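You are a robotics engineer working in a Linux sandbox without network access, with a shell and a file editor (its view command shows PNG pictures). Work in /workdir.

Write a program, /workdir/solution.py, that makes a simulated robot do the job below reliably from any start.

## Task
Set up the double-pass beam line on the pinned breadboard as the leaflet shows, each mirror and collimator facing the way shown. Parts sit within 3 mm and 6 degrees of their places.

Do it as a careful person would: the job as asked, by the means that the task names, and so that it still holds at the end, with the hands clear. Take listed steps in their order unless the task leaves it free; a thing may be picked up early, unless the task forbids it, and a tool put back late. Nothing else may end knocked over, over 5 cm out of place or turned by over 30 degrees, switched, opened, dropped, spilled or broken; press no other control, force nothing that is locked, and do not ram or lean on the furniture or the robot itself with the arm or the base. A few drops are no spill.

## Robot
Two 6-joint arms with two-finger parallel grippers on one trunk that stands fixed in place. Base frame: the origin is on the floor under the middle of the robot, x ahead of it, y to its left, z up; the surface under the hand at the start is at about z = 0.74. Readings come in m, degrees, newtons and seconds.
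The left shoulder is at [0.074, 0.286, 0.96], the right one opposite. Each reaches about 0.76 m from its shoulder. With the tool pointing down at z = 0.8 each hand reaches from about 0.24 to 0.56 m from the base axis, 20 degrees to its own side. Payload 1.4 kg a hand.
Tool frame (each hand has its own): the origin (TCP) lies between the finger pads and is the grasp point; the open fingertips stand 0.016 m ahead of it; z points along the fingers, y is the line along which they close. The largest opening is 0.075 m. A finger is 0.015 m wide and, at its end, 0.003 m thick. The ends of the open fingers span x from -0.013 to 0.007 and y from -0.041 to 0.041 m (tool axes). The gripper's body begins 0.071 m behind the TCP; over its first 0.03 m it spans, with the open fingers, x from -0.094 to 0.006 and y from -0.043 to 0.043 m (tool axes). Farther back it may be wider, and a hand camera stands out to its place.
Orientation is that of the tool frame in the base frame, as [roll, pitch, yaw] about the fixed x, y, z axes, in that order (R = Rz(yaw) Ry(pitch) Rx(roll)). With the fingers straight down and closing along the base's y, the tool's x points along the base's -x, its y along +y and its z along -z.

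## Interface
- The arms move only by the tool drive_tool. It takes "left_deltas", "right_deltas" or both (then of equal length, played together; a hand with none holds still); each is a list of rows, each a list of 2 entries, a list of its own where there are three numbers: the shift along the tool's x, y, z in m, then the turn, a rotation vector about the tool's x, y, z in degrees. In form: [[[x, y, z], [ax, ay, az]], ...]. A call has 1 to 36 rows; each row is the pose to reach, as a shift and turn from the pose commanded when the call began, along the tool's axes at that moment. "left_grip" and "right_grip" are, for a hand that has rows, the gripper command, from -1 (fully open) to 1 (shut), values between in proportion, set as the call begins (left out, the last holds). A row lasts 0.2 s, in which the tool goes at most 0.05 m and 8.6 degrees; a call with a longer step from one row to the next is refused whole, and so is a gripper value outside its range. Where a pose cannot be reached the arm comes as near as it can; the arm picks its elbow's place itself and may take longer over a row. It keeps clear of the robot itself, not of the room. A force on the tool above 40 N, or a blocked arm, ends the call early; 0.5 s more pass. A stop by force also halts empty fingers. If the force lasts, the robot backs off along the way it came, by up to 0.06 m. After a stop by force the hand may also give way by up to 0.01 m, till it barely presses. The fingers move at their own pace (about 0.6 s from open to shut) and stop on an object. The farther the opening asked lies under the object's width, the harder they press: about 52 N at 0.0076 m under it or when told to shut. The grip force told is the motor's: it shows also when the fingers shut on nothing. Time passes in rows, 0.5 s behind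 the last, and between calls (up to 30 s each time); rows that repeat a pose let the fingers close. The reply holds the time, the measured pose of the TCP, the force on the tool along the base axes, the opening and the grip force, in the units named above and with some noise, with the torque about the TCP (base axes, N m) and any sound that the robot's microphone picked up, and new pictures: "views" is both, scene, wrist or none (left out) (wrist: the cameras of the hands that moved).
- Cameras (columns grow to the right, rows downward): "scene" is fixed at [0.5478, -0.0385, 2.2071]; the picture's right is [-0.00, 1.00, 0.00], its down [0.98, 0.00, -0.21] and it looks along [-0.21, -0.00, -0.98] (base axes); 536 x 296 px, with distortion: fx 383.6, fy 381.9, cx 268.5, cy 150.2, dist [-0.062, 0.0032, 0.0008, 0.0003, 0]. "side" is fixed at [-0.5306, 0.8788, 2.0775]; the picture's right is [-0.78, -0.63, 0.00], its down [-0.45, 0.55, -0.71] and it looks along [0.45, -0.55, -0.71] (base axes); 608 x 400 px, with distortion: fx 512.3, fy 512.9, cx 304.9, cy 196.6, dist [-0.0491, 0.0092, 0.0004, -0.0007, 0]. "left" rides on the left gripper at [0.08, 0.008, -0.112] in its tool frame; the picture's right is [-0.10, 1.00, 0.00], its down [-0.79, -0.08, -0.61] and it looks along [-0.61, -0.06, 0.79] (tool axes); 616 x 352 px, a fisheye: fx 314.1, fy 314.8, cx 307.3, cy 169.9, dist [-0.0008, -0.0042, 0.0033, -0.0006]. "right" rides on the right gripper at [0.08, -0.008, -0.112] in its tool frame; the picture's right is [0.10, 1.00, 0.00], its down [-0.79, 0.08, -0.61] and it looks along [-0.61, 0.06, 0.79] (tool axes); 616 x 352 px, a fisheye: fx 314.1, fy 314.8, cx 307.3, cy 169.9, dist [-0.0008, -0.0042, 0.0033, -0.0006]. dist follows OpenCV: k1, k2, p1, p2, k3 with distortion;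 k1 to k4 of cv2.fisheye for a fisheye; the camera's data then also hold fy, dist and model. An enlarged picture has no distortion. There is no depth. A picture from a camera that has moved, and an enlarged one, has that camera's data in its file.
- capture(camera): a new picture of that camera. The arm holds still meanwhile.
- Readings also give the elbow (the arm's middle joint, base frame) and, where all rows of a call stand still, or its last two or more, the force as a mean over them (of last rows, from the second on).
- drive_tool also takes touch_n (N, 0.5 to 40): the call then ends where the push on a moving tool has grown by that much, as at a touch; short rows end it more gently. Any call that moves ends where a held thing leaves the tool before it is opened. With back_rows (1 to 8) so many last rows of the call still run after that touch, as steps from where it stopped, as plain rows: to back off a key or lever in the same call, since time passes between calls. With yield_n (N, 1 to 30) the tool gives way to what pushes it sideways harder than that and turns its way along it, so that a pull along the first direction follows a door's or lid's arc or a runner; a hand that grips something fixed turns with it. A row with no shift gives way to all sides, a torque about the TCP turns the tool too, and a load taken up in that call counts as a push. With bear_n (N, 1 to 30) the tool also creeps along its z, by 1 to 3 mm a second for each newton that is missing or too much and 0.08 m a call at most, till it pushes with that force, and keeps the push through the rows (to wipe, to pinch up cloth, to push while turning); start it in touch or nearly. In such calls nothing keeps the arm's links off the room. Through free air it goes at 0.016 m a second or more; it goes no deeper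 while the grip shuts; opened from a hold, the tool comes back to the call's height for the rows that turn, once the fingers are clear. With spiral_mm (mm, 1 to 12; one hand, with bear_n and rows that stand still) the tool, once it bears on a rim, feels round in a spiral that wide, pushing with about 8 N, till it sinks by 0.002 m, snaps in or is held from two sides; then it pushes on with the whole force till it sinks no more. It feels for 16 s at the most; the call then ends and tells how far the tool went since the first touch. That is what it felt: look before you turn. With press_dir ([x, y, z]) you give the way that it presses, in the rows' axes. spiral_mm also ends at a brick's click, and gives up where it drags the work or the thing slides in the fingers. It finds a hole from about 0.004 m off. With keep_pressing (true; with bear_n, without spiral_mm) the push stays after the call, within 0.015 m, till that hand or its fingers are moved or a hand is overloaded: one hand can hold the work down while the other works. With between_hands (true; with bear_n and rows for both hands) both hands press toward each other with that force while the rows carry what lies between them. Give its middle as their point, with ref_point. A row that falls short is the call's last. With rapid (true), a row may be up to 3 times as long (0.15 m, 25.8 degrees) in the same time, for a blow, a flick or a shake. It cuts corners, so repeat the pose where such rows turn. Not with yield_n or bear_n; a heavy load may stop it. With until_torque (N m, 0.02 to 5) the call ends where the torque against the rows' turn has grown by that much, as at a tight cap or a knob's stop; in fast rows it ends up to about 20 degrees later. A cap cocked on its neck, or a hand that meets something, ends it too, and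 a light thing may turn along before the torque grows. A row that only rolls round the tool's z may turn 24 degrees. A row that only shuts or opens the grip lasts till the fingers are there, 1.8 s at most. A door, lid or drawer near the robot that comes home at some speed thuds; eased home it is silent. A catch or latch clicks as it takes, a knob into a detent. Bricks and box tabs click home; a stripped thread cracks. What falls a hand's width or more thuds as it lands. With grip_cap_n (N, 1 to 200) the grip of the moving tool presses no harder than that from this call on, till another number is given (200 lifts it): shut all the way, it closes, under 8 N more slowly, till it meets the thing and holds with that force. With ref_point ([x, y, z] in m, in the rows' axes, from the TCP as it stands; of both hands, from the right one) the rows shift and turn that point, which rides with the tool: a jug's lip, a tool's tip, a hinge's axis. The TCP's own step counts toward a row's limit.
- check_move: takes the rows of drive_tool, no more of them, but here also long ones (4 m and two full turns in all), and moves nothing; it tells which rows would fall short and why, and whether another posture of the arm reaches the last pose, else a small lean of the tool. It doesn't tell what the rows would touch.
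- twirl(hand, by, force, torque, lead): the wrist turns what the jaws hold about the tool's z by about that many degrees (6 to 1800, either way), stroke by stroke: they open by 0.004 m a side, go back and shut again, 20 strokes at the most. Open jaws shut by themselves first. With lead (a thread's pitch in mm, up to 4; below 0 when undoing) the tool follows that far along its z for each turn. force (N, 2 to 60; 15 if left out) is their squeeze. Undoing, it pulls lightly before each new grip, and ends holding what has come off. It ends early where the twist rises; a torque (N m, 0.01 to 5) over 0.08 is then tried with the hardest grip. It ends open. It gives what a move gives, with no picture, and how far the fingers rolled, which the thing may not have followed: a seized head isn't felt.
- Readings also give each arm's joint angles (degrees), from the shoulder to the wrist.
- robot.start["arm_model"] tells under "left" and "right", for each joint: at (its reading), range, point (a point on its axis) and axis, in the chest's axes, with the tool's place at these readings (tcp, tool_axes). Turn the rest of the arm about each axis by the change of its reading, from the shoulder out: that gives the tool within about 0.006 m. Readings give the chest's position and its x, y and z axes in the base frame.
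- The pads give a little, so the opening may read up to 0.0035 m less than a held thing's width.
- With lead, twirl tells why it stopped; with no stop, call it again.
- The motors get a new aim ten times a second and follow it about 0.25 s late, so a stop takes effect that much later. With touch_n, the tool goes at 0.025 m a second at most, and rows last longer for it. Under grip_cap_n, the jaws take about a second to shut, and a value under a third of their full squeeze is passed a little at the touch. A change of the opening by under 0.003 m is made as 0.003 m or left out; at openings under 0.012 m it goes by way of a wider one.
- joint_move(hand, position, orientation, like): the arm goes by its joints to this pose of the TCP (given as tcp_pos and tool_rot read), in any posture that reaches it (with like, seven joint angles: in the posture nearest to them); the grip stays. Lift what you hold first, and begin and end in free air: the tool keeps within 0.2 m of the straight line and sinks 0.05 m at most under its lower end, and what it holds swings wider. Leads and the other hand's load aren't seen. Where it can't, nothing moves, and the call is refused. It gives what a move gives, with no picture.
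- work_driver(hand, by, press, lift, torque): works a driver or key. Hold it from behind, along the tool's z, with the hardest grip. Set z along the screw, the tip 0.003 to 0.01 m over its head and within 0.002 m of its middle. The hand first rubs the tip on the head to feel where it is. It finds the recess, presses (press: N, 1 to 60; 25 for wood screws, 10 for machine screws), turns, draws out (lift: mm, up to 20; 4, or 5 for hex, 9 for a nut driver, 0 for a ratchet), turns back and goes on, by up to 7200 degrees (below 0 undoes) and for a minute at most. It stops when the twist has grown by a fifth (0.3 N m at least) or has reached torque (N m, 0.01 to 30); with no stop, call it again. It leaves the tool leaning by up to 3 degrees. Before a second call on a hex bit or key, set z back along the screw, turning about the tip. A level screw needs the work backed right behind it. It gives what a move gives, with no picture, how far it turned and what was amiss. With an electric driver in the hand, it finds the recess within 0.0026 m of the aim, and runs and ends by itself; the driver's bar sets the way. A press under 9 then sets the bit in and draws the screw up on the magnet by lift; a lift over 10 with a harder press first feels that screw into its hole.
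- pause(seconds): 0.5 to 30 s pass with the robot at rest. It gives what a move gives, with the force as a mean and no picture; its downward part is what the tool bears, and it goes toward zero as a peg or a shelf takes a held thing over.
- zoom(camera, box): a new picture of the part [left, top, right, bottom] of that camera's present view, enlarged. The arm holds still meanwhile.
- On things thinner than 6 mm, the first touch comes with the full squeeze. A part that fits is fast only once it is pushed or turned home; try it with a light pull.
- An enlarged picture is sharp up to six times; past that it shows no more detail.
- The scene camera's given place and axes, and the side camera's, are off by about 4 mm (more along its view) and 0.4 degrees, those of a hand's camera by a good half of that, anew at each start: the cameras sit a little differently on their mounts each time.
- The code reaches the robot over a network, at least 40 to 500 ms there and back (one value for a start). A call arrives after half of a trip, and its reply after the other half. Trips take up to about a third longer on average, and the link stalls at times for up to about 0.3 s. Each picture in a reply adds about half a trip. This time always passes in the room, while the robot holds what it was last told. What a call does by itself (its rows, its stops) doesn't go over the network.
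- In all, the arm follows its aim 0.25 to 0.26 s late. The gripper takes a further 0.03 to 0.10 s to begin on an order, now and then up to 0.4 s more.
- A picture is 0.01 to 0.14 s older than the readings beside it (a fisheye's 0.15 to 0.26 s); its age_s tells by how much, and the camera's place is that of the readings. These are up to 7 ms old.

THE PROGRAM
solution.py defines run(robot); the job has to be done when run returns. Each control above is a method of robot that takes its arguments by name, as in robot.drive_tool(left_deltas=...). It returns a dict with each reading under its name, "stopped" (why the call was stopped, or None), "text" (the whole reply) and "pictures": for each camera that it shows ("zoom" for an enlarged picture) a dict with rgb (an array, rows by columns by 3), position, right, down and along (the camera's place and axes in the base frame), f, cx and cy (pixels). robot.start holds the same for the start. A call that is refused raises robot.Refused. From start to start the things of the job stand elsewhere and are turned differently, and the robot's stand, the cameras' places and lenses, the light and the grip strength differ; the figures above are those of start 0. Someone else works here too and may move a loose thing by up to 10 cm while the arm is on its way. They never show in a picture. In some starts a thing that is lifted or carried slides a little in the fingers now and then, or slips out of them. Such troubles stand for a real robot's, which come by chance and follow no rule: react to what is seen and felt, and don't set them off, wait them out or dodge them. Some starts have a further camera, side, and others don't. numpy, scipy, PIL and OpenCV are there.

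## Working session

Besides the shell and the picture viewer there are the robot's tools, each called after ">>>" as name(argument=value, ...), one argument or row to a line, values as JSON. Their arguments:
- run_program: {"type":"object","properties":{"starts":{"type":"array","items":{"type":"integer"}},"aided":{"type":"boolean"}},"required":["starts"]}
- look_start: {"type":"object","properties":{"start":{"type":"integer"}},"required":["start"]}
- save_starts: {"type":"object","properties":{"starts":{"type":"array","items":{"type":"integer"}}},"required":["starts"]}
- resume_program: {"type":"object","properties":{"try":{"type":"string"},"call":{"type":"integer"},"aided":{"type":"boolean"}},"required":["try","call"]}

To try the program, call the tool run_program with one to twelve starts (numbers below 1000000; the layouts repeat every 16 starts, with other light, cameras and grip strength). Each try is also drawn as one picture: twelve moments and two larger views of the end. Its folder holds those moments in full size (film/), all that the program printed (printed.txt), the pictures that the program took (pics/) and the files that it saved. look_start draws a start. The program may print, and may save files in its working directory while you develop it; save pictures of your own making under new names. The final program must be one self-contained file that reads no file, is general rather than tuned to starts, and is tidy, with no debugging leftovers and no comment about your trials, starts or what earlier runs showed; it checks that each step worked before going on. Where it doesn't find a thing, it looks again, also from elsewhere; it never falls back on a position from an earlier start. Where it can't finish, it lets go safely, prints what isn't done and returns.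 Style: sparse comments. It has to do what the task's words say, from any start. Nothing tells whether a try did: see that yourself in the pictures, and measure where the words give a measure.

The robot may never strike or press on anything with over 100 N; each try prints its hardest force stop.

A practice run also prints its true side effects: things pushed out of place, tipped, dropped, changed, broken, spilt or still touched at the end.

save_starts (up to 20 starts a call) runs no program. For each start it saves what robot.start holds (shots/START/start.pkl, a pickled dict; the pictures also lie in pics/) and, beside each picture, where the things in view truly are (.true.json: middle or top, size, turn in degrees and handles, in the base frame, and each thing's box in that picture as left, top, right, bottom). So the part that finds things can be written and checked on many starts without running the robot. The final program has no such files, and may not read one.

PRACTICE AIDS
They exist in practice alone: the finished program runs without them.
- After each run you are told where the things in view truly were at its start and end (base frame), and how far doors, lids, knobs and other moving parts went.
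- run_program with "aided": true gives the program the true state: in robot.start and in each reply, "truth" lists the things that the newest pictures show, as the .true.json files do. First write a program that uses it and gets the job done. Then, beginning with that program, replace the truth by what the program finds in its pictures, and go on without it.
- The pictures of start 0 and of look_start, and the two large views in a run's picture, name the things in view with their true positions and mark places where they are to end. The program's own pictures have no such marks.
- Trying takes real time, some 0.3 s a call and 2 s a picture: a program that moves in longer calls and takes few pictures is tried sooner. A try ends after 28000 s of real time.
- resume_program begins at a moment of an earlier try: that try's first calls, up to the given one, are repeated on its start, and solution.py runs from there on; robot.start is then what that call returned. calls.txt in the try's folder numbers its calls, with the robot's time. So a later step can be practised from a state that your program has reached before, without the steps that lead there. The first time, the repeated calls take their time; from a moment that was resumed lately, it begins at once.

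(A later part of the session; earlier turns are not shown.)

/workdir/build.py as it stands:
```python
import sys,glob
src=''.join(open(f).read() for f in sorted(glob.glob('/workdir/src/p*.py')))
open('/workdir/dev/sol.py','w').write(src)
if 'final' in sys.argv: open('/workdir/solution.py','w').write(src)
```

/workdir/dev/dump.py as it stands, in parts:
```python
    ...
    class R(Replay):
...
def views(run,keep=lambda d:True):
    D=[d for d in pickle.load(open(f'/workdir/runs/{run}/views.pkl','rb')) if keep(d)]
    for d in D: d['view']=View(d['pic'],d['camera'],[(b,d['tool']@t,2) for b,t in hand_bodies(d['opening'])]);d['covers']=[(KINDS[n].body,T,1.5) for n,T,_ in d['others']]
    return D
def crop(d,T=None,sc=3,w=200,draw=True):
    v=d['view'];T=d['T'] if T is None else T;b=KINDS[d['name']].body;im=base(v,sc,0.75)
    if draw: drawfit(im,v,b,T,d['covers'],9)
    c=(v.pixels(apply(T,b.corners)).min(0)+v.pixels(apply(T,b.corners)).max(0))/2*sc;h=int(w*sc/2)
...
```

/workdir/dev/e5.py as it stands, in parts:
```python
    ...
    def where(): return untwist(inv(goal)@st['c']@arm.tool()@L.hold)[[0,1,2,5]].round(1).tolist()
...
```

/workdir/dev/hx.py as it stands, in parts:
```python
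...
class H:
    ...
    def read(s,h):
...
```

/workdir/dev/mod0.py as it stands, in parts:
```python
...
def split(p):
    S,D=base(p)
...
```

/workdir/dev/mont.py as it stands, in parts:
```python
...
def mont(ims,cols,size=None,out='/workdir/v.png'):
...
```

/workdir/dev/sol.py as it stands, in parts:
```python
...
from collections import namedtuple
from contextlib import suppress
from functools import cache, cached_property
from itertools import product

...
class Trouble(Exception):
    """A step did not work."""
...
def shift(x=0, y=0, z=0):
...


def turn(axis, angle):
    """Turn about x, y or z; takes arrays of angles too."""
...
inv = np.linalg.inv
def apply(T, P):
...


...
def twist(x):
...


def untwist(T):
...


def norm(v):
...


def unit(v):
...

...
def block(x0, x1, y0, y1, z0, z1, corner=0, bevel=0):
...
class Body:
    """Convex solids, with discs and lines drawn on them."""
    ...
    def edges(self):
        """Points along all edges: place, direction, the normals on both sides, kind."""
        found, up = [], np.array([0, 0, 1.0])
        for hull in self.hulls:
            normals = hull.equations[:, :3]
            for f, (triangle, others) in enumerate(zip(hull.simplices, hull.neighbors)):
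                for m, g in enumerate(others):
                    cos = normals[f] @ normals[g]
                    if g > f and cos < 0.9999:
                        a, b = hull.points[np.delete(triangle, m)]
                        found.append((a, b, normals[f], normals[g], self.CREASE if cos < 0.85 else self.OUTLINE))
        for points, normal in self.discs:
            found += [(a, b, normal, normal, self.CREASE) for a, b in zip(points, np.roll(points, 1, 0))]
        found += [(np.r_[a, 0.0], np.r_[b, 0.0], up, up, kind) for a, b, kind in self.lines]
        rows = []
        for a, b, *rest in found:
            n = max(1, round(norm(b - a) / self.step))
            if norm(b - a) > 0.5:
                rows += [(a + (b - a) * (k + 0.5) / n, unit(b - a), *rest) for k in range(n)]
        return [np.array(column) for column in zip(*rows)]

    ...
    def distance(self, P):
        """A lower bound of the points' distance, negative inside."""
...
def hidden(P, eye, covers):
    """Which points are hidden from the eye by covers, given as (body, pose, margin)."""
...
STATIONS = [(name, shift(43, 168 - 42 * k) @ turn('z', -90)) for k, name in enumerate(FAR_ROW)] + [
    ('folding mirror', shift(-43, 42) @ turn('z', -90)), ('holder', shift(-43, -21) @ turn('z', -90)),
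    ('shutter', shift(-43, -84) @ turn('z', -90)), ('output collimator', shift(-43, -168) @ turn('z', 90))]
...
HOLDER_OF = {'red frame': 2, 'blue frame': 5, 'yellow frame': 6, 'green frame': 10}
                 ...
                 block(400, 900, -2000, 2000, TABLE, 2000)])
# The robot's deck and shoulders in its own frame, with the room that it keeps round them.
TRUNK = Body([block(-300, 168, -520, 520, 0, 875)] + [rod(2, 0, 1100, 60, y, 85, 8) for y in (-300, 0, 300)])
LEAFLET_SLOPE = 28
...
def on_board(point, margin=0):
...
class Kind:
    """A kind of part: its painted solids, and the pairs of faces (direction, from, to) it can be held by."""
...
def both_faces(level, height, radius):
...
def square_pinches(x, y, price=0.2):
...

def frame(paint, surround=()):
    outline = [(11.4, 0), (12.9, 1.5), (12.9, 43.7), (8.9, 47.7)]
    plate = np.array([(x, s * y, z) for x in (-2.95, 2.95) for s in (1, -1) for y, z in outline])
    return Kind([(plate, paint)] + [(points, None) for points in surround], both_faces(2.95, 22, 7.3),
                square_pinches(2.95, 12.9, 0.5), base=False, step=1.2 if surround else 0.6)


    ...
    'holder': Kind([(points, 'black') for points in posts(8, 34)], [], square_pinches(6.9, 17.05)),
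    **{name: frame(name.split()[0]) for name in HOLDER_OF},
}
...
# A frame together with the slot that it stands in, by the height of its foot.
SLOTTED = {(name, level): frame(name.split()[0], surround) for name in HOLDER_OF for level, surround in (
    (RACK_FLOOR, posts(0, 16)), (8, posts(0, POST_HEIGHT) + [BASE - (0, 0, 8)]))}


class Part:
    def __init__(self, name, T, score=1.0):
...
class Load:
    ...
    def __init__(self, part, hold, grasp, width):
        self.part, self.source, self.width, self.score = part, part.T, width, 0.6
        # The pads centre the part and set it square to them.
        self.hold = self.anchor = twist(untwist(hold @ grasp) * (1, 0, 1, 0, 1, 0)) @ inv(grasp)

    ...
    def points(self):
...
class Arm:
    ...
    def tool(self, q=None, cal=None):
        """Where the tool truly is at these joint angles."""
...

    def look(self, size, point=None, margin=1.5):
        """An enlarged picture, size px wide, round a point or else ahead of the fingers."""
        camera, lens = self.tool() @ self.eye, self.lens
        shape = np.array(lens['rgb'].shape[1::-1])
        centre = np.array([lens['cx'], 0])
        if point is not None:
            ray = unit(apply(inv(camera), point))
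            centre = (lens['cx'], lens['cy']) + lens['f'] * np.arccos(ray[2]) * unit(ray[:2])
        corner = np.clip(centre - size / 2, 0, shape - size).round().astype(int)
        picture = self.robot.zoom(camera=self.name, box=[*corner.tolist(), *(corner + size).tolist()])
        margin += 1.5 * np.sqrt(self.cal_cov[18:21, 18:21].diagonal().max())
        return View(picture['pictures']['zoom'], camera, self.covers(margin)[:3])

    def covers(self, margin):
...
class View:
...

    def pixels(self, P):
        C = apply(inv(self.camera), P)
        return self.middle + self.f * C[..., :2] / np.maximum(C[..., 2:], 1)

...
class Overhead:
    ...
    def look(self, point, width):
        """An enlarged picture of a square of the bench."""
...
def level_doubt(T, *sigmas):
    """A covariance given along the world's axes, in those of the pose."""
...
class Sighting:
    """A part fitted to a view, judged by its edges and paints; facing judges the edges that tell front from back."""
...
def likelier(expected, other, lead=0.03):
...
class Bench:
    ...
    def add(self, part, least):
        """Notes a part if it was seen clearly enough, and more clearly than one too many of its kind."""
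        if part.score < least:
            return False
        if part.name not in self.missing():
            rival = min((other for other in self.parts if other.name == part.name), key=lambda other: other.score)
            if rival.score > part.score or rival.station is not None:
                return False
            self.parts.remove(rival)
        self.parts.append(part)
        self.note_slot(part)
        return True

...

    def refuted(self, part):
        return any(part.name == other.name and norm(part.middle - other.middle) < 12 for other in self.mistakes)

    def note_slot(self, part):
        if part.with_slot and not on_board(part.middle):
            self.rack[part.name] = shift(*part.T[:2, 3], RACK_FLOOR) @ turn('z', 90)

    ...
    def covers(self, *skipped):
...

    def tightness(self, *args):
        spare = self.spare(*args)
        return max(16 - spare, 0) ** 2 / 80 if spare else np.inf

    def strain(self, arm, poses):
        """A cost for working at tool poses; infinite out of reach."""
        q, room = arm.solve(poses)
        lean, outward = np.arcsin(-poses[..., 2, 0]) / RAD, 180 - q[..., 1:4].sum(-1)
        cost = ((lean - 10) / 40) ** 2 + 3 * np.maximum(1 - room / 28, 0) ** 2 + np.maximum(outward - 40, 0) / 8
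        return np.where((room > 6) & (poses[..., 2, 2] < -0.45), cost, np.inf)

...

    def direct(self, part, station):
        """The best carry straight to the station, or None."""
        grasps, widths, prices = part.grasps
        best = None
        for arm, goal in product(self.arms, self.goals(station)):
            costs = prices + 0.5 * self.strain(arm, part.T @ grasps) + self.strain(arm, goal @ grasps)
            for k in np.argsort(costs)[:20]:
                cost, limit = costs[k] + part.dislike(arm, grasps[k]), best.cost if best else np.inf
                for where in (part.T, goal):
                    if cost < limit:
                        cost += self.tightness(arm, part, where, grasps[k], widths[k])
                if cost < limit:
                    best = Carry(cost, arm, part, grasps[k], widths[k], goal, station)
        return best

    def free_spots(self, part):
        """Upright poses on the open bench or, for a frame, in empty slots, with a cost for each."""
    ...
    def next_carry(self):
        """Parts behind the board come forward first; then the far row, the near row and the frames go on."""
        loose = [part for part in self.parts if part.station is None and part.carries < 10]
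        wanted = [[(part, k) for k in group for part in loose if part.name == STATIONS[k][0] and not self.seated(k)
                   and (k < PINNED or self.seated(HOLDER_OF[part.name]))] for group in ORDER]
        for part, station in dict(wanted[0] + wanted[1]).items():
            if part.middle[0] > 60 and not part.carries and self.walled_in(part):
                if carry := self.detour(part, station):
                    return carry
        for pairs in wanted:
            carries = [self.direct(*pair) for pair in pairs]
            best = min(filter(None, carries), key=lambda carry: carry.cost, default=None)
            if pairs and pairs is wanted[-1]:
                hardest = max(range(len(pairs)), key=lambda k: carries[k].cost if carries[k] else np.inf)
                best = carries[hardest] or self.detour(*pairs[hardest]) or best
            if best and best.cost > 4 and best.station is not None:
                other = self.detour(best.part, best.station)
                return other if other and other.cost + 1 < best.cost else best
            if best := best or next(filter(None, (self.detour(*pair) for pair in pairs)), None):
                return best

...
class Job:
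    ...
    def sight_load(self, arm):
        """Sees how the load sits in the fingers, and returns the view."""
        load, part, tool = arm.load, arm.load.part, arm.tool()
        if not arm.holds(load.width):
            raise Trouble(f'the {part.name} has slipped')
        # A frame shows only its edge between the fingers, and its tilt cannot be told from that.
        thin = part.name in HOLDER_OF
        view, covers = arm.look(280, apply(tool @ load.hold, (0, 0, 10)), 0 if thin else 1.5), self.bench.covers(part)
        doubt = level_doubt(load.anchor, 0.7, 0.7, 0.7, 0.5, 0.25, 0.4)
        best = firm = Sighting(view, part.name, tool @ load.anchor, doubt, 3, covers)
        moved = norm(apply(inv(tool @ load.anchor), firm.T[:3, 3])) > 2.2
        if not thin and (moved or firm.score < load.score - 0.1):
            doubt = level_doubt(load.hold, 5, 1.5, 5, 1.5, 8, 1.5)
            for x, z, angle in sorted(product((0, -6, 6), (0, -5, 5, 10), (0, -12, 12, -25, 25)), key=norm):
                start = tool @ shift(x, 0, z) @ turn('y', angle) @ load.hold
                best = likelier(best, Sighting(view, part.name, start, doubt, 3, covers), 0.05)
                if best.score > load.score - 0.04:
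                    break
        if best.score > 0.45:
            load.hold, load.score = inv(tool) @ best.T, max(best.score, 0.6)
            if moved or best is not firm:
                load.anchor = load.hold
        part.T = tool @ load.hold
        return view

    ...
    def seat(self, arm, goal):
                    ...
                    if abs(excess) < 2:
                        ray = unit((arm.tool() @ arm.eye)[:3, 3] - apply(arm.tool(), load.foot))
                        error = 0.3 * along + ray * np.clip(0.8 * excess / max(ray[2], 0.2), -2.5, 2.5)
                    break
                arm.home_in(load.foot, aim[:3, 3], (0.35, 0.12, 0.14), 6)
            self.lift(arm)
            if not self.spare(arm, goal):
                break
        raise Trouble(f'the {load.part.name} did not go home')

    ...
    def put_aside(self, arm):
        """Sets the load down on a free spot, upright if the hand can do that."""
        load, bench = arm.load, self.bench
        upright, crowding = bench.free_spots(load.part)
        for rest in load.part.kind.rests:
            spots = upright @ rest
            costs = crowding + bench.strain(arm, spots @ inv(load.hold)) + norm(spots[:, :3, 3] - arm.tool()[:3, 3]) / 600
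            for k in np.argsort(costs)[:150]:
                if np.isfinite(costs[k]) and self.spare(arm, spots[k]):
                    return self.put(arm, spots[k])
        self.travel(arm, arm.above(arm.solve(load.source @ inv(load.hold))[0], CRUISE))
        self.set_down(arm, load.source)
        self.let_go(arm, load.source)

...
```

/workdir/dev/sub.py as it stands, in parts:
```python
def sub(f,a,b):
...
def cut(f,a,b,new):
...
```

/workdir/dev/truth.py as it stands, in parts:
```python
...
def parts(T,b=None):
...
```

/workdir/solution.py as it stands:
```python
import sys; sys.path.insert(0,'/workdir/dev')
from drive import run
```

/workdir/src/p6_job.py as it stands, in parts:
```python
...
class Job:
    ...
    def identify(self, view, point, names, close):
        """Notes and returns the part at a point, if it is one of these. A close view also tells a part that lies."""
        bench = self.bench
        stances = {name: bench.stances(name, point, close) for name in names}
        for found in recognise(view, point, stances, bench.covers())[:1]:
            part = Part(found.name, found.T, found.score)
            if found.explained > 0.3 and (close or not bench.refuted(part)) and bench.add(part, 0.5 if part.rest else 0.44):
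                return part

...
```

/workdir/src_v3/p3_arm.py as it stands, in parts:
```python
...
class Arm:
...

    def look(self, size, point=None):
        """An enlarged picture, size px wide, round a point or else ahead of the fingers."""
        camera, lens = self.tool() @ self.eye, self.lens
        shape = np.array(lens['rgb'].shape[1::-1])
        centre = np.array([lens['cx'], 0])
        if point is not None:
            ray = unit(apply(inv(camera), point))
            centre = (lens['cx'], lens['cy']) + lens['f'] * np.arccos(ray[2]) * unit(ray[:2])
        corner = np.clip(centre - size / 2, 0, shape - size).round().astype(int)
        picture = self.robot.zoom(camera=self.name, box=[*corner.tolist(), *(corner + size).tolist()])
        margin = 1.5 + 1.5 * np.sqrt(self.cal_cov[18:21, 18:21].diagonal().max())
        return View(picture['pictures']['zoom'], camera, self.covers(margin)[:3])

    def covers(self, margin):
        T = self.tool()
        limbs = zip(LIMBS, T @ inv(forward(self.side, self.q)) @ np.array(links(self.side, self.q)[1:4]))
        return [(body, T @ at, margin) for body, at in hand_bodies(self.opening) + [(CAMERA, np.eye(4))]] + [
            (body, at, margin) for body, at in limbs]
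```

```bash
cd /workdir/dev; export OMP_NUM_THREADS=1; python3 -c "
from dump import *
from mont import mont
D=views('025_start71',lambda d:'frame' in d['name'] and d['what']=='held')
print([(d['n'],d['name'][:3]) for d in D])
sel=[d for d in D if d['name']=='green frame'][:4]+[d for d in D if d['name']=='yellow frame'][:2]
ims=[]
for d in sel:
    im=crop(d,sc=3,w=230)[::-1,::-1].copy();cv2.putText(im,str(d['n']),(5,30),0,1,(0,255,255),2);ims.append(im)
mont(ims,3,520)
"
```

```text
[(511, 'red'), (514, 'red'), (516, 'red'), (520, 'red'), (536, 'yel'), (539, 'yel'), (540, 'yel'), (544, 'yel'), (559, 'gre'), (562, 'gre'), (563, 'gre'), (567, 'gre'), (571, 'gre'), (574, 'gre'), (578, 'gre'), (582, 'gre'), (586, 'gre'), (590, 'gre'), (594, 'gre'), (595, 'gre'), (599, 'gre'), (603, 'gre'), (604, 'gre'), (608, 'gre'), (612, 'gre'), (614, 'gre'), (618, 'gre'), (622, 'gre'), (625, 'gre'), (629, 'gre'), (633, 'gre'), (638, 'gre'), (643, 'gre'), (653, 'gre'), (658, 'gre'), (662, 'gre'), (665, 'gre'), (669, 'gre'), (673, 'gre'), (676, 'gre'), (679, 'gre'), (681, 'gre'), (685, 'gre'), (689, 'gre'), (691, 'gre'), (696, 'gre'), (700, 'gre'), (702, 'gre'), (707, 'gre'), (711, 'gre'), (712, 'gre'), (716, 'gre'), (720, 'gre'), (721, 'gre'), (725, 'gre'), (729, 'gre'), (736, 'gre'), (740, 'gre'), (744, 'gre'), (748, 'gre'), (752, 'gre'), (754, 'gre'), (758, 'gre'), (762, 'gre'), (765, 'gre'), (770, 'gre'), (772, 'gre'), (776, 'gre'), (780, 'gre'), (786, 'gre'), (791, 'gre'), (794, 'gre'), (799, 'gre'), (803, 'gre'), (806, 'gre'), (809, 'gre'), (814, 'gre'), (827, 'gre'), (830, 'gre'), (831, 'gre'), (835, 'gre'), (850, 'blu'), (853, 'blu'), (857, 'blu'), (862, 'blu')]
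```

View /workdir/v.png

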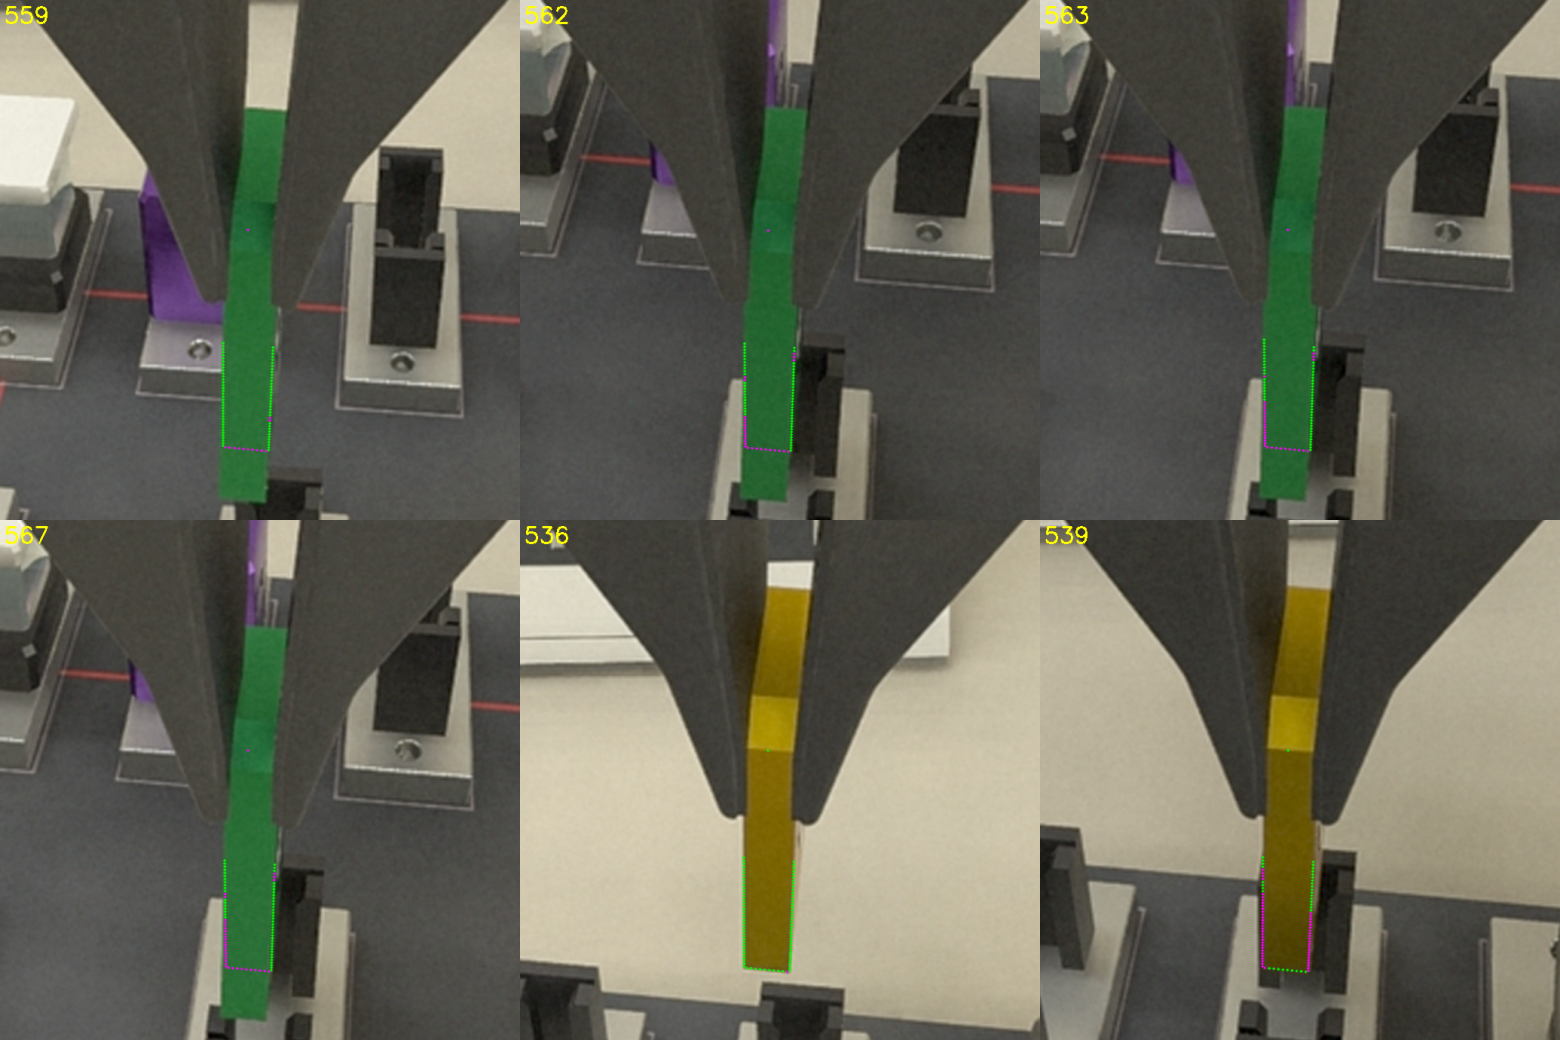

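```bash
cd /workdir; cp -r src src_v5; cp dev/sol.py dev/sol025.py; cd dev; export OMP_NUM_THREADS=1 OPENBLAS_NUM_THREADS=1; (for r in 64 65 66 67; do python3 dump.py 025_start$r; done > /tmp/d1.txt 2>&1 &) ; (for r in 68 69 70 73; do timeout 560 python3 dump.py 025_start$r; done > /tmp/d2.txt 2>&1 &); sleep 570; cat /tmp/d1.txt /tmp/d2.txt; ls ../runs/025*/views.pkl
```

```text
the shutter is not where it was seen
151
the left arm was stopped: stopped in row 7 (left hand): the held thing left the tool; the commanded pose is now the measured one
160
the iris did not go home
the holder is not where it was seen
190
141
146
the holder has shifted too much in the fingers
the holder did not go home
198
184
161
../runs/025_start64/views.pkl
../runs/025_start65/views.pkl
../runs/025_start66/views.pkl
../runs/025_start67/views.pkl
../runs/025_start68/views.pkl
../runs/025_start69/views.pkl
../runs/025_start70/views.pkl
../runs/025_start71/views.pkl
../runs/025_start72/views.pkl
../runs/025_start73/views.pkl
../runs/025_start74/views.pkl
../runs/025_start75/views.pkl
```

```bash
cd /workdir/dev; cat sub.py; cat > t40.py <<'E'
from dump import *
import sol
class B2(Body):
    @cached_property
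    def edges(self):
        found=[]
        for hull in self.hulls:
            normals = hull.equations[:, :3]
            for f, (triangle, others) in enumerate(zip(hull.simplices, hull.neighbors)):
                for m, g in enumerate(others):
                    cos = normals[f] @ normals[g]
                    if g > f and cos < 0.9999:
                        a, b = hull.points[np.delete(triangle, m)]
                        found.append((a, b, normals[f], normals[g], self.CREASE if cos < 0.85 else self.OUTLINE))
        rows = []
        for a, b, *rest in found:
            n = max(1, round(norm((b - a) / self.step)))
            rows += [(a + (b - a) * (k + 0.5) / n, unit(b - a), *rest) for k in range(n)]
        return [np.array(column) for column in zip(*rows)]
H={}
for n in HOLDER_OF:
    k=frame(n.split()[0]);k.body=B2([h.points for h in k.body.hulls],step=np.array([0.2,1.5,1.5]));H[n]=k
M=float(sys.argv[1]) if len(sys.argv)>1 else -1
for s in range(64,76):
    if s==74: continue
    D=views(f'025_start{s}',lambda d:'frame' in d['name'] and d['what']=='held')
    last=None;cnt=0
    for d in D:
        cnt=cnt+1 if d['name']==last else 0;last=d['name']
        if cnt>2: continue
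        v=d['view'];v.hand=[(b,t,M) for b,t,_ in v.hand];tool=d['tool'];hold=inv(tool)@d['T']
        firm=Sighting(v,d['name'],d['T'],level_doubt(hold,.7,.7,.7,.5,.25,.4),3,d['covers'],H[d['name']])
        doubt=level_doubt(hold,5,1.5,5,1.5,8,1.5);R=[]
        for x,z,a in sorted(product((0,-6,6),(0,-5,5),(0,-12,12)),key=norm) if cnt==0 else [(0,0,0)]:
            R.append(Sighting(v,d['name'],tool@shift(x,0,z)@turn('y',a)@hold,doubt,3,d['covers'],H[d['name']]))
        b=max(R,key=lambda s:s.score)
        def dd(T): h=inv(tool)@T;return np.r_[h[:3,3]-hold[:3,3],untwist(h@inv(hold))[4]].round(1)
        print(s,d['n'],d['name'][:3],f'{firm.score:.2f}',dd(firm.T),f'| {R[0].score:.2f}',dd(R[0].T),f'| {b.score:.2f}' if cnt==0 else '',dd(b.T) if cnt==0 else '')
E
export OMP_NUM_THREADS=1; python3 t40.py -1 > /tmp/o.txt; awk 'NF>14' /tmp/o.txt | head -60
```

```text
def sub(f,a,b):
    f='/workdir/src/'+[n for n in __import__('os').listdir('/workdir/src') if n.startswith(f)][0]
    s=open(f).read();assert s.count(a)==1,(f,a,s.count(a));open(f,'w').write(s.replace(a,b))
def cut(f,a,b,new):
    f='/workdir/src/'+[n for n in __import__('os').listdir('/workdir/src') if n.startswith(f)][0]
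    s=open(f).read();assert s.count(a)==1,(f,a,s.count(a));i=s.index(a);j=s.index(b,i+1) if b else len(s);open(f,'w').write(s[:i]+new+s[j:])
64 578 red 0.73 [ 0.3  0.  -0.8  0.1] | 0.77 [ 0.4  0.4 -0.9  0.1] | 0.77 [ 0.4  0.4 -0.9  0.1]
64 581 red 0.69 [ 0.3  0.  -0.9  0.1] | 0.71 [ 0.7  0.  -1.4  0.2]  
64 583 red 0.66 [ 0.3  0.1 -0.9  0.2] | 0.77 [ 0.8  0.3 -2.4 -0.7]  
64 603 yel 0.70 [ 0.3  0.1 -0.5  0.1] | 0.69 [0.  0.1 1.7 4.1] | 0.82 [ 0.9  0.1 -2.1 -0.4]
64 606 yel 0.72 [ 0.1  0.1 -0.2  0.2] | 0.75 [0.1 0.4 0.1 0.5]  
64 607 yel 0.69 [ 0.1  0.1 -0.2  0.2] | 0.73 [0.1 0.5 0.1 0.5]  
64 629 gre 0.77 [ 0.3  0.  -0.7  0.2] | 0.77 [ 0.4  0.1 -0.7  0.3] | 0.78 [ 0.4  0.1 -0.7  0.3]
64 632 gre 0.73 [ 0.3 -0.1 -0.8  0.3] | 0.74 [ 0.5 -0.  -0.8  0.5]  
64 635 gre 0.77 [ 0.3 -0.1 -0.7  0.2] | 0.78 [ 0.4 -0.  -0.6  0.5]  
64 655 blu 0.74 [ 0.3 -0.2 -0.6  0. ] | 0.66 [-0.6  0.1  3.4  5.1] | 0.77 [ 0.4  0.1 -0.9 -0.1]
64 658 blu 0.75 [ 0.2 -0.  -0.4  0.1] | 0.76 [ 0.3  0.1 -0.4  0.1]  
64 664 blu 0.68 [ 0.3 -0.1 -0.6  0. ] | 0.67 [-0.5  0.3  3.3  4.9]  
65 597 red 0.70 [-0.6 -0.  -0.7 -0. ] | 0.69 [ 3.2 -0.2 -5.2  1.3] | 0.78 [-0.7  0.1 -0.7 -0.3]
65 600 red 0.74 [ 0.3 -0.  -1.   0. ] | 0.80 [ 0.4  0.  -1.   0. ]  
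65 606 red 0.81 [-0.   0.1 -0.   0. ] | 0.85 [ 0.9 -0.  -1.1  0.5]  
65 635 blu 0.75 [ 0.3 -0.  -0.7  0. ] | 0.84 [ 0.3  0.1 -0.7  0.2] | 0.84 [ 0.3  0.1 -0.7  0.2]
65 638 blu 0.78 [ 0.7 -0.  -0.8  0.1] | 0.79 [ 0.8  0.2 -1.   0.3]  
65 643 blu 0.75 [ 0.1  0.1 -0.2  0. ] | 0.77 [ 1.   0.1 -1.3  0.4]  
65 663 yel 0.78 [ 0.3  0.  -0.8  0.2] | 0.81 [ 0.4  0.1 -0.8  0.7] | 0.81 [ 0.4  0.1 -0.7  0.7]
65 666 yel 0.83 [ 0.4  0.  -1.3  0.1] | 0.84 [ 0.7  0.1 -1.7  0.2]  
65 669 yel 0.84 [ 0.5  0.1 -1.5  0.1] | 0.86 [ 0.7  0.2 -1.6  0.2]  
65 689 gre 0.77 [ 0.2  0.  -0.5  0.1] | 0.77 [ 0.3  0.1 -0.5  0.3] | 0.77 [ 0.3  0.1 -0.5  0.2]
65 692 gre 0.76 [ 0.1  0.  -0.4  0.1] | 0.77 [ 0.2  0.1 -0.3  0.3]  
65 695 gre 0.75 [ 0.1  0.1 -0.3  0.1] | 0.76 [ 0.2  0.1 -0.3  0.3]  
66 701 red 0.72 [ 0.1 -0.  -0.2 -0. ] | 0.77 [-0.4 -0.  -0.7 -3.2] | 0.78 [ 2.2 -0.1 -1.3  8.4]
66 704 red 0.79 [-0.1  0.   0.1 -0. ] | 0.80 [-0.2 -0.   0.  -1. ]  
66 710 red 0.80 [ 0.  -0.  -0.1 -0. ] | 0.84 [-0.1  0.  -0.2 -0.9]  
66 730 blu 0.81 [-0.1  0.   0.3  0.1] | 0.88 [-0.2  0.2  0.5  0.2] | 0.88 [-0.2  0.2  0.5  0.2]
66 738 blu 0.90 [-0.1  0.1  0.2  0. ] | 0.93 [-1.3  0.4  1.5 -0.3]  
66 771 yel 0.78 [ 0.2 -0.  -0.4  0.1] | 0.83 [ 0.2 -0.1 -0.3  0.3] | 0.84 [ 0.2 -0.1 -0.3  0.4]
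66 774 yel 0.80 [ 0.2 -0.  -0.4  0.1] | 0.85 [ 0.2 -0.2 -0.3  0.3]  
66 778 yel 0.79 [ 0.2 -0.  -0.3  0.1] | 0.82 [ 0.2 -0.2 -0.3  0.3]  
66 799 gre 0.75 [ 0.1  0.  -0.1  0.2] | 0.83 [0.  0.1 0.3 0.6] | 0.83 [0.  0.2 0.3 0.5]
66 802 gre 0.76 [ 0.  -0.   0.   0.2] | 0.81 [-0.   0.3  0.4  0.5]  
66 805 gre 0.69 [ 0.  -0.  -0.   0.1] | 0.75 [-0.   0.7  0.3  0.6]  
67 536 red 0.71 [ 0.1 -0.  -0.2  0.1] | 0.79 [ 0.1  0.1 -0.1  0.3] | 0.79 [ 0.1  0.1 -0.2  0.2]
67 539 red 0.80 [ 0.2  0.1 -0.3  0.1] | 0.83 [ 0.2  0.2 -0.3  0.2]  
67 541 red 0.82 [ 0.   0.1 -0.   0.1] | 0.83 [0.  0.1 0.1 0.3]  
67 561 yel 0.89 [ 0.2  0.1 -0.3 -0. ] | 0.89 [ 0.2  0.2 -0.5 -0.1] | 0.89 [ 0.2  0.2 -0.5 -0.1]
67 589 blu 0.79 [ 0.2 -0.  -0.3  0.1] | 0.85 [ 0.2 -0.1 -0.3  0.1] | 0.86 [ 0.2 -0.  -0.3  0.1]
67 592 blu 0.85 [ 0.3  0.1 -0.6  0.2] | 0.86 [ 0.3  0.2 -0.6  0.2]  
67 616 gre 0.78 [ 0.1  0.  -0.1  0.1] | 0.82 [ 0.1  0.2 -0.1  0.1] | 0.82 [ 0.1  0.2 -0.1  0.1]
67 619 gre 0.80 [ 0.1  0.  -0.2  0.1] | 0.81 [ 0.2  0.2 -0.3  0.1]  
67 622 gre 0.78 [ 0.1  0.1 -0.   0.1] | 0.78 [0.  0.2 0.1 0.2]  
68 526 red 0.73 [ 0.1  0.  -0.1  0. ] | 0.79 [ 0.5  0.1 -0.8  0. ] | 0.80 [ 0.5  0.1 -0.8  0. ]
68 529 red 0.83 [-0.2  0.1  0.1  0. ] | 0.83 [-0.2  0.2  0.2  0.2]  
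68 562 blu 0.70 [ 0.2  0.1 -0.3  0.1] | 0.71 [ 0.2  0.1 -0.2  0.2] | 0.71 [ 0.2  0.1 -0.2  0.1]
68 565 blu 0.79 [ 0.2  0.1 -0.3  0.2] | 0.79 [ 0.2  0.2 -0.2  0.4]  
68 566 blu 0.78 [ 0.2  0.1 -0.3  0.2] | 0.80 [ 0.2  0.2 -0.2  0.4]  
68 586 yel 0.75 [ 0.   0.1 -0.   0.1] | 0.75 [0.  0.2 0.1 0.3] | 0.75 [0.  0.2 0.1 0.3]
68 589 yel 0.72 [ 0.  -0.3  0.   0.1] | 0.77 [0.  0.3 0.2 0.3]  
68 594 yel 0.75 [ 0.1  0.1 -0.1  0.2] | 0.76 [0.1 0.2 0.1 0.4]  
68 617 gre 0.80 [ 0.2  0.1 -0.2  0.1] | 0.80 [ 0.2  0.1 -0.2  0.2] | 0.80 [ 0.2  0.1 -0.2  0.2]
68 620 gre 0.72 [ 0.1  0.  -0.1  0.1] | 0.59 [ 1.3  0.1 -2.4  1.3]  
68 622 gre 0.60 [ 0.2  0.  -0.4  0.1] | 0.69 [ 1.1  0.1 -2.7 -0.7]  
69 758 red 0.75 [ 0.   0.  -0.1 -0. ] | 0.78 [ 0.   0.1 -0.1  0. ] | 0.78 [ 0.   0.1 -0.1  0. ]
69 761 red 0.67 [-0.1  0.1  0.1 -0. ] | 0.69 [-0.1  0.3  0.  -0.5]  
69 766 red 0.81 [ 0.2  0.1 -0.6 -0. ] | 0.83 [ 0.2  0.3 -0.6 -0.5]  
69 796 blu 0.78 [ 0.1  0.  -0.2  0.1] | 0.85 [ 0.2  0.1 -0.2  0.2] | 0.85 [ 0.2  0.1 -0.2  0.2]
69 799 blu 0.83 [ 0.3  0.1 -0.5  0. ] | 0.83 [ 0.4  0.2 -0.7  0. ]  
```

```bash
cd /workdir/dev; awk '/^(69|7)/' /tmp/o.txt | grep "| 0.* | 0\|^71" | cut -c1-120
```

```text
69 758 red 0.75 [ 0.   0.  -0.1 -0. ] | 0.78 [ 0.   0.1 -0.1  0. ] | 0.78 [ 0.   0.1 -0.1  0. ]
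69 796 blu 0.78 [ 0.1  0.  -0.2  0.1] | 0.85 [ 0.2  0.1 -0.2  0.2] | 0.85 [ 0.2  0.1 -0.2  0.2]
69 832 yel 0.83 [ 0.1  0.1 -0.1  0.1] | 0.83 [ 0.1  0.1 -0.1  0.2] | 0.83 [ 0.1  0.1 -0.1  0.2]
69 860 gre 0.79 [ 0.1  0.1 -0.2  0. ] | 0.80 [ 0.1  0.1 -0.3 -0. ] | 0.80 [ 0.2  0.1 -0.3 -0. ]
70 672 red 0.62 [ 0.3  0.  -1.  -0. ] | 0.66 [ 0.1 -0.  -1.3 -1.7] | 0.66 [ 0.   0.  -1.2 -2. ]
70 703 blu 0.77 [ 0.1 -0.  -0.3  0. ] | 0.83 [ 0.3  0.2 -0.5  0.4] | 0.83 [ 0.3  0.2 -0.5  0.4]
70 729 yel 0.76 [ 0.1 -0.  -0.1  0. ] | 0.79 [ 0.1 -0.2 -0.2  0.3] | 0.80 [ 0.1 -0.2 -0.2  0.3]
70 762 gre 0.78 [ 0.3 -0.  -0.8  0. ] | 0.84 [ 0.4  0.1 -0.9 -0. ] | 0.84 [ 0.4  0.2 -0.9 -0. ]
71 511 red 0.76 [ 0.3  0.  -0.8  0.2] | 0.78 [ 0.3  0.1 -0.5  0.6] | 0.78 [ 0.3  0.1 -0.5  0.6]
71 514 red 0.72 [-0.   0.1  0.2  0.1] | 0.77 [ 1.1  0.1 -0.8  0.8]  
71 516 red 0.74 [ 0.9  0.1 -0.9  0.2] | 0.77 [ 1.   0.2 -0.7  0.7]  
71 536 yel 0.81 [ 0.1  0.1 -0.1  0.1] | 0.81 [ 0.1  0.1 -0.1  0.1] | 0.81 [ 0.1  0.1 -0.1  0.1]
71 539 yel 0.71 [ 0.1 -0.5 -0.1  0.1] | 0.75 [ 0.1  0.6 -0.   0.1]  
71 540 yel 0.73 [ 0.  -0.5 -0.   0.1] | 0.76 [0.  0.3 0.1 0.1]  
71 559 gre 0.30 [0.2 0.  0.  0. ] | 0.36 [ 1.3  0.  -1.5  2.1] | 0.69 [ 6.5 -0.2  4.3  7.7]
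71 562 gre 0.39 [-0.6 -0.  -0.6  0. ] | 0.39 [ 0.6 -0.1 -1.   1.7]  
71 563 gre 0.39 [-0.6 -0.  -0.6  0. ] | 0.41 [ 2.6 -0.1 -2.1  3.8]  
71 850 blu 0.76 [ 0.1 -0.  -0.1  0.1] | 0.81 [ 0.1 -0.2 -0.   0.1] | 0.81 [ 0.1 -0.2 -0.   0.1]
71 853 blu 0.75 [0.  0.1 0.  0.1] | 0.75 [0.  0.2 0.1 0.1]  
71 857 blu 0.72 [ 0.1  0.  -0.   0.1] | 0.77 [0.  0.2 0.1 0.2]  
72 578 red 0.83 [ 0.1 -0.  -0.2  0.1] | 0.87 [ 0.2 -0.1 -0.2  0.2] | 0.87 [ 0.2 -0.  -0.2  0.2]
72 603 blu 0.82 [ 0.2 -0.  -0.6 -0. ] | 0.79 [ 0.8  0.1 -3.2 -1.9] | 0.79 [-5.   0.6  3.7 -3.8]
72 628 yel 0.80 [ 0.1  0.  -0.2  0.1] | 0.81 [ 0.1  0.1 -0.3  0.2] | 0.81 [ 0.1  0.1 -0.2  0.2]
72 658 gre 0.86 [ 0.1  0.1 -0.2  0. ] | 0.86 [ 0.1  0.2 -0.2  0. ] | 0.86 [ 0.1  0.2 -0.2  0. ]
72 769 red 0.72 [ 0.3 -0.  -0.8  0.1] | 0.80 [ 0.6 -0.1 -1.7 -0.3] | 0.81 [ 0.6 -0.1 -1.7 -0.3]
72 795 gre 0.67 [-0.  0.  0.  0.] | 0.77 [-0.  -0.3  0.   0. ] | 0.77 [-0.  -0.3  0.   0. ]
73 625 red 0.78 [ 0.1  0.  -0.3 -0. ] | 0.78 [ 0.1  0.2 -0.3 -0.2] | 0.78 [ 0.1  0.2 -0.3 -0.2]
73 659 blu 0.80 [ 0.2 -0.  -0.4 -0. ] | 0.85 [ 0.3  0.  -0.5  0.4] | 0.85 [ 0.3  0.  -0.5  0.4]
73 685 yel 0.83 [ 0.3 -0.  -0.8  0. ] | 0.83 [ 0.4  0.  -0.9  0.3] | 0.83 [ 0.4  0.  -0.9  0.3]
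73 717 gre 0.81 [ 0.4  0.  -0.9  0.3] | 0.81 [ 0.4  0.1 -0.9  0.4] | 0.81 [ 0.4  0.1 -0.9  0.4]
75 571 red 0.82 [ 0.1  0.  -0.1 -0.1] | 0.86 [ 0.1  0.2 -0.4 -0.3] | 0.86 [ 0.1  0.2 -0.4 -0.3]
75 602 blu 0.83 [-0.1  0.1  0.2 -0. ] | 0.84 [-0.1  0.2  0.2 -0.1] | 0.84 [-0.1  0.2  0.2 -0.1]
75 633 yel 0.79 [-0.  0.  0.  0.] | 0.82 [ 0.4  0.2 -1.3 -0.8] | 0.82 [ 0.4  0.2 -1.3 -0.8]
75 660 gre 0.86 [ 0.2  0.  -0.3  0.1] | 0.87 [ 0.2  0.2 -0.3  0.1] | 0.87 [ 0.2  0.2 -0.3  0.1]
75 783 red 0.73 [-0.  -0.1  0.1  0. ] | 0.76 [-0.  -0.4  0.1  0.1] | 0.76 [-0.  -0.4  0.1  0.1]
75 810 gre 0.79 [ 0.5  0.  -1.1  0.3] | 0.81 [ 0.5  0.1 -1.1  0.4] | 0.81 [ 0.5  0.1 -1.1  0.4]
```

```bash
cd /workdir/dev; cat > e1.py <<'E'
from sub import *
sub('p1','from contextlib import suppress\n','from contextlib import suppress\nfrom copy import copy\n')
sub('p1','n = max(1, round(norm(b - a) / self.step))','n = max(1, round(norm((b - a) / self.step)))')
sub('p2','''# The robot's deck and shoulders in its own frame, with the room that it keeps round them.
''','''# In the robot's own frame: its deck, and the room that it keeps round the deck and the shoulders.
DECK = Body([block(-300, 162, -520, 520, 0, 863)])
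''')
sub('p2','def frame(paint, surround=()):','def frame(name, surround=(), step=1.2):')
sub('p2','''    return Kind([(plate, paint)] + [(points, None) for points in surround], both_faces(2.95, 22, 7.3),
                square_pinches(2.95, 12.9, 0.5), base=False, step=1.2 if surround else 0.6)''','''    return Kind([(plate, name.split()[0])] + [(points, None) for points in surround], both_faces(2.95, 22, 7.3),
                square_pinches(2.95, 12.9, 0.5), base=False, step=step)''')
sub('p2',"**{name: frame(name.split()[0]) for name in HOLDER_OF},","**{name: frame(name, step=0.6) for name in HOLDER_OF},")
sub('p2',"SLOTTED = {(name, level): frame(name.split()[0], surround)","SLOTTED = {(name, level): frame(name, surround)")
sub('p2','''BASE - (0, 0, 8)]))}
''','''BASE - (0, 0, 8)]))}
# Between the fingers a frame shows its rim alone, and the short edges across that tell how it sits.
HELD = {name: frame(name, step=(0.2, 1.5, 1.5)) for name in HOLDER_OF}
''')
sub('p2','''        self.part, self.source, self.width, self.score = part, part.T, width, 0.6
''','''        self.part, self.source, self.width, self.score, self.jammed = part, part.T, width, 0.6, False
''')
sub('p3','def look(self, size, point=None, margin=1.5):','def look(self, size, point=None):')
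sub('p3','''        margin += 1.5 * np.sqrt(self.cal_cov[18:21, 18:21].diagonal().max())
        return View(picture['pictures']['zoom'], camera, self.covers(margin)[:3])
''','''        margin = 1.5 + 1.5 * np.sqrt(self.cal_cov[18:21, 18:21].diagonal().max())
        return View(picture['pictures']['zoom'], camera, self.covers(margin)[:3] + [self.deck])

    @property
    def deck(self):
        return DECK, twist(self.cal[24:]) @ self.stand, 3
''')
sub('p4a','''    def pixels(self, P):''','''    def bare(self):
        """The same view, with nothing taken to be hidden by the robot."""
        view = copy(self)
        view.hand = []
        return view

    def pixels(self, P):''')
sub('p5','''        self.parts.append(part)
        self.note_slot(part)
''','''        for other in self.mistaken(part):
            part.carries, part.failures = other.carries, other.failures
        self.parts.append(part)
        self.note_slot(part)
''')
cut('p5','    def refuted(self, part):','    def note_slot','''    def mistaken(self, part):
        """The parts of this kind that were struck off at this place."""
        return [other for other in self.mistakes if part.name == other.name and norm(part.middle - other.middle) < 12]

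''')
sub('p6','not bench.refuted(part)','not bench.mistaken(part)')
cut('p5','    def tightness(self, *args):','    def strain','''    def tightness(self, arm, part, where, grasp, width, skew=0):
        """A cost for little room round the fingers, and for a hand camera that looks from behind the deck."""
        spare = self.spare(arm, part, where, grasp, width, skew)
        blind = hidden(where[None, :3, 3], (where @ grasp @ arm.eye)[:3, 3] + (0, 0, 50), [arm.deck])[0]
        return max(16 - spare, 0) ** 2 / 80 + 3 * blind if spare else np.inf

''')
sub('p5','''    def direct(self, part, station):
        """The best carry straight to the station, or None."""
''','''    def taken(self, part, station):
        """Whether another loose part is in the way at a station."""
        P = apply(STATIONS[station][1], part.kind.body.skin)
        return any(other.kind.body.distance(apply(inv(other.T), P)).min() < 2
                   for other in self.parts if other is not part and other.station is None)

    def direct(self, part, station):
        """The best carry straight to the station, or None."""
        if self.taken(part, station):
            return None
''')
sub('p5','''        """Parts behind the board come forward first; then the far row, the near row and the frames go on."""''',
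'''        """First come parts behind the board or loose on it; then the far row, the near row and the frames."""''')
sub('p5','''        for pairs in wanted:
            carries''','''        astray = [(part, k) for pairs in wanted for part, k in pairs if on_board(part.middle)]
        for pairs in [astray] + wanted:
            carries''')
cut('p7','        # A frame shows only its edge','        if best.score > 0.45:\n            load.hold','''        view, covers = arm.look(280, apply(tool @ load.hold, (0, 0, 10))), self.bench.covers(part)
        seen, kind, lead = (view.bare(), HELD[part.name], 0.15) if part.name in HELD else (view, None, 0.05)
        doubt = level_doubt(load.anchor, 0.7, 0.7, 0.7, 0.5, 0.25, 0.4)
        best = firm = Sighting(seen, part.name, tool @ load.anchor, doubt, 3, covers, kind)
        moved = norm(apply(inv(tool @ load.anchor), firm.T[:3, 3])) > 2.2
        if moved or firm.score < load.score - 0.1:
            doubt = level_doubt(load.hold, 5, 1.5, 5, 1.5, 8, 1.5)
            for x, z, angle in sorted(product((0, -6, 6), (0, -5, 5, 10), (0, -12, 12, -25, 25)), key=norm):
                start = tool @ shift(x, 0, z) @ turn('y', angle) @ load.hold
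                slid = Sighting(seen, part.name, start, doubt, 3, covers, kind)
                best = likelier(best, slid, lead if best is firm else 0.03)
                if best.score > max(load.score - 0.04, 0.64):
                    break
''')
sub('p7','''        raise Trouble(f'the {load.part.name} did not go home')''','''        load.jammed = True
        raise Trouble(f'the {load.part.name} did not go home')''')
sub('p7','''        upright, crowding = bench.free_spots(load.part)
''','''        upright, crowding = bench.free_spots(load.part)
        crowding[load.jammed & (upright[:, 2, 3] > 0)] = np.inf
''')
E
python3 e1.py && cd .. && python3 build.py && cd dev && cat > t41.py <<'E'
import re,glob,collections
C=collections.Counter();rows=[]
for f in sorted(glob.glob('../runs/025*/log.txt')):
    for blk in open(f).read().split('== CARRY')[1:]:
        p=re.findall(r'PRESS (\w)',blk);h=blk.split('\n')[0]
        if p:
            C[len(p)]+=1
            if len(p)>1: print(f[11:18],h,''.join(p))
print(sorted(C.items()))
E
python3 t41.py
```

```text
_start6  splitter>3 l c1.1 tilt20/20 w24 room73/32 FT
_start6  iris>7 r c1.5 tilt40/40 w7 room16/74 FT
_start6  iris>7 r c0.5 tilt20/20 w7 room83/25 FFFFF
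_start6  blue fra>14 r c0.7 tilt30/30 w6 room99/26 FT
_start6  holder>5 r c3.9 tilt55/55 w34 room18/17 FFFFFFFF
_start6  blue fra>14 r c0.5 tilt25/25 w6 room86/31 FT
_start7  iris>7 r c1.0 tilt35/35 w7 room55/42 FT
_start7  isolator>1 l c1.4 tilt40/40 w28 room31/21 FFT
_start7  end mirr>8 r c4.5 tilt30/30 w10 room52/7 FT
_start7  output c>12 r c0.5 tilt10/10 w30 room64/56 FT
_start7  green fr>16 r c0.4 tilt10/10 w6 room86/79 FFFFFFFFFFFFFFFFFFT
_start7  folding >9 r c2.2 tilt30/30 w10 room27/36 FT
_start7  green fr>16 r c0.5 tilt25/25 w6 room98/37 FFFFF
_start7  iris>7 r c0.5 tilt20/20 w7 room68/29 FT
_start7  green fr>16 r c0.4 tilt10/10 w6 room63/28 FT
_start7  shutter>11 l c0.4 tilt10/10 w14 room60/30 FFFFT
_start7  green fr>16 r c0.5 tilt25/25 w6 room87/29 FFF
[(1, 183), (2, 10), (3, 2), (5, 3), (8, 1), (19, 1)]
```

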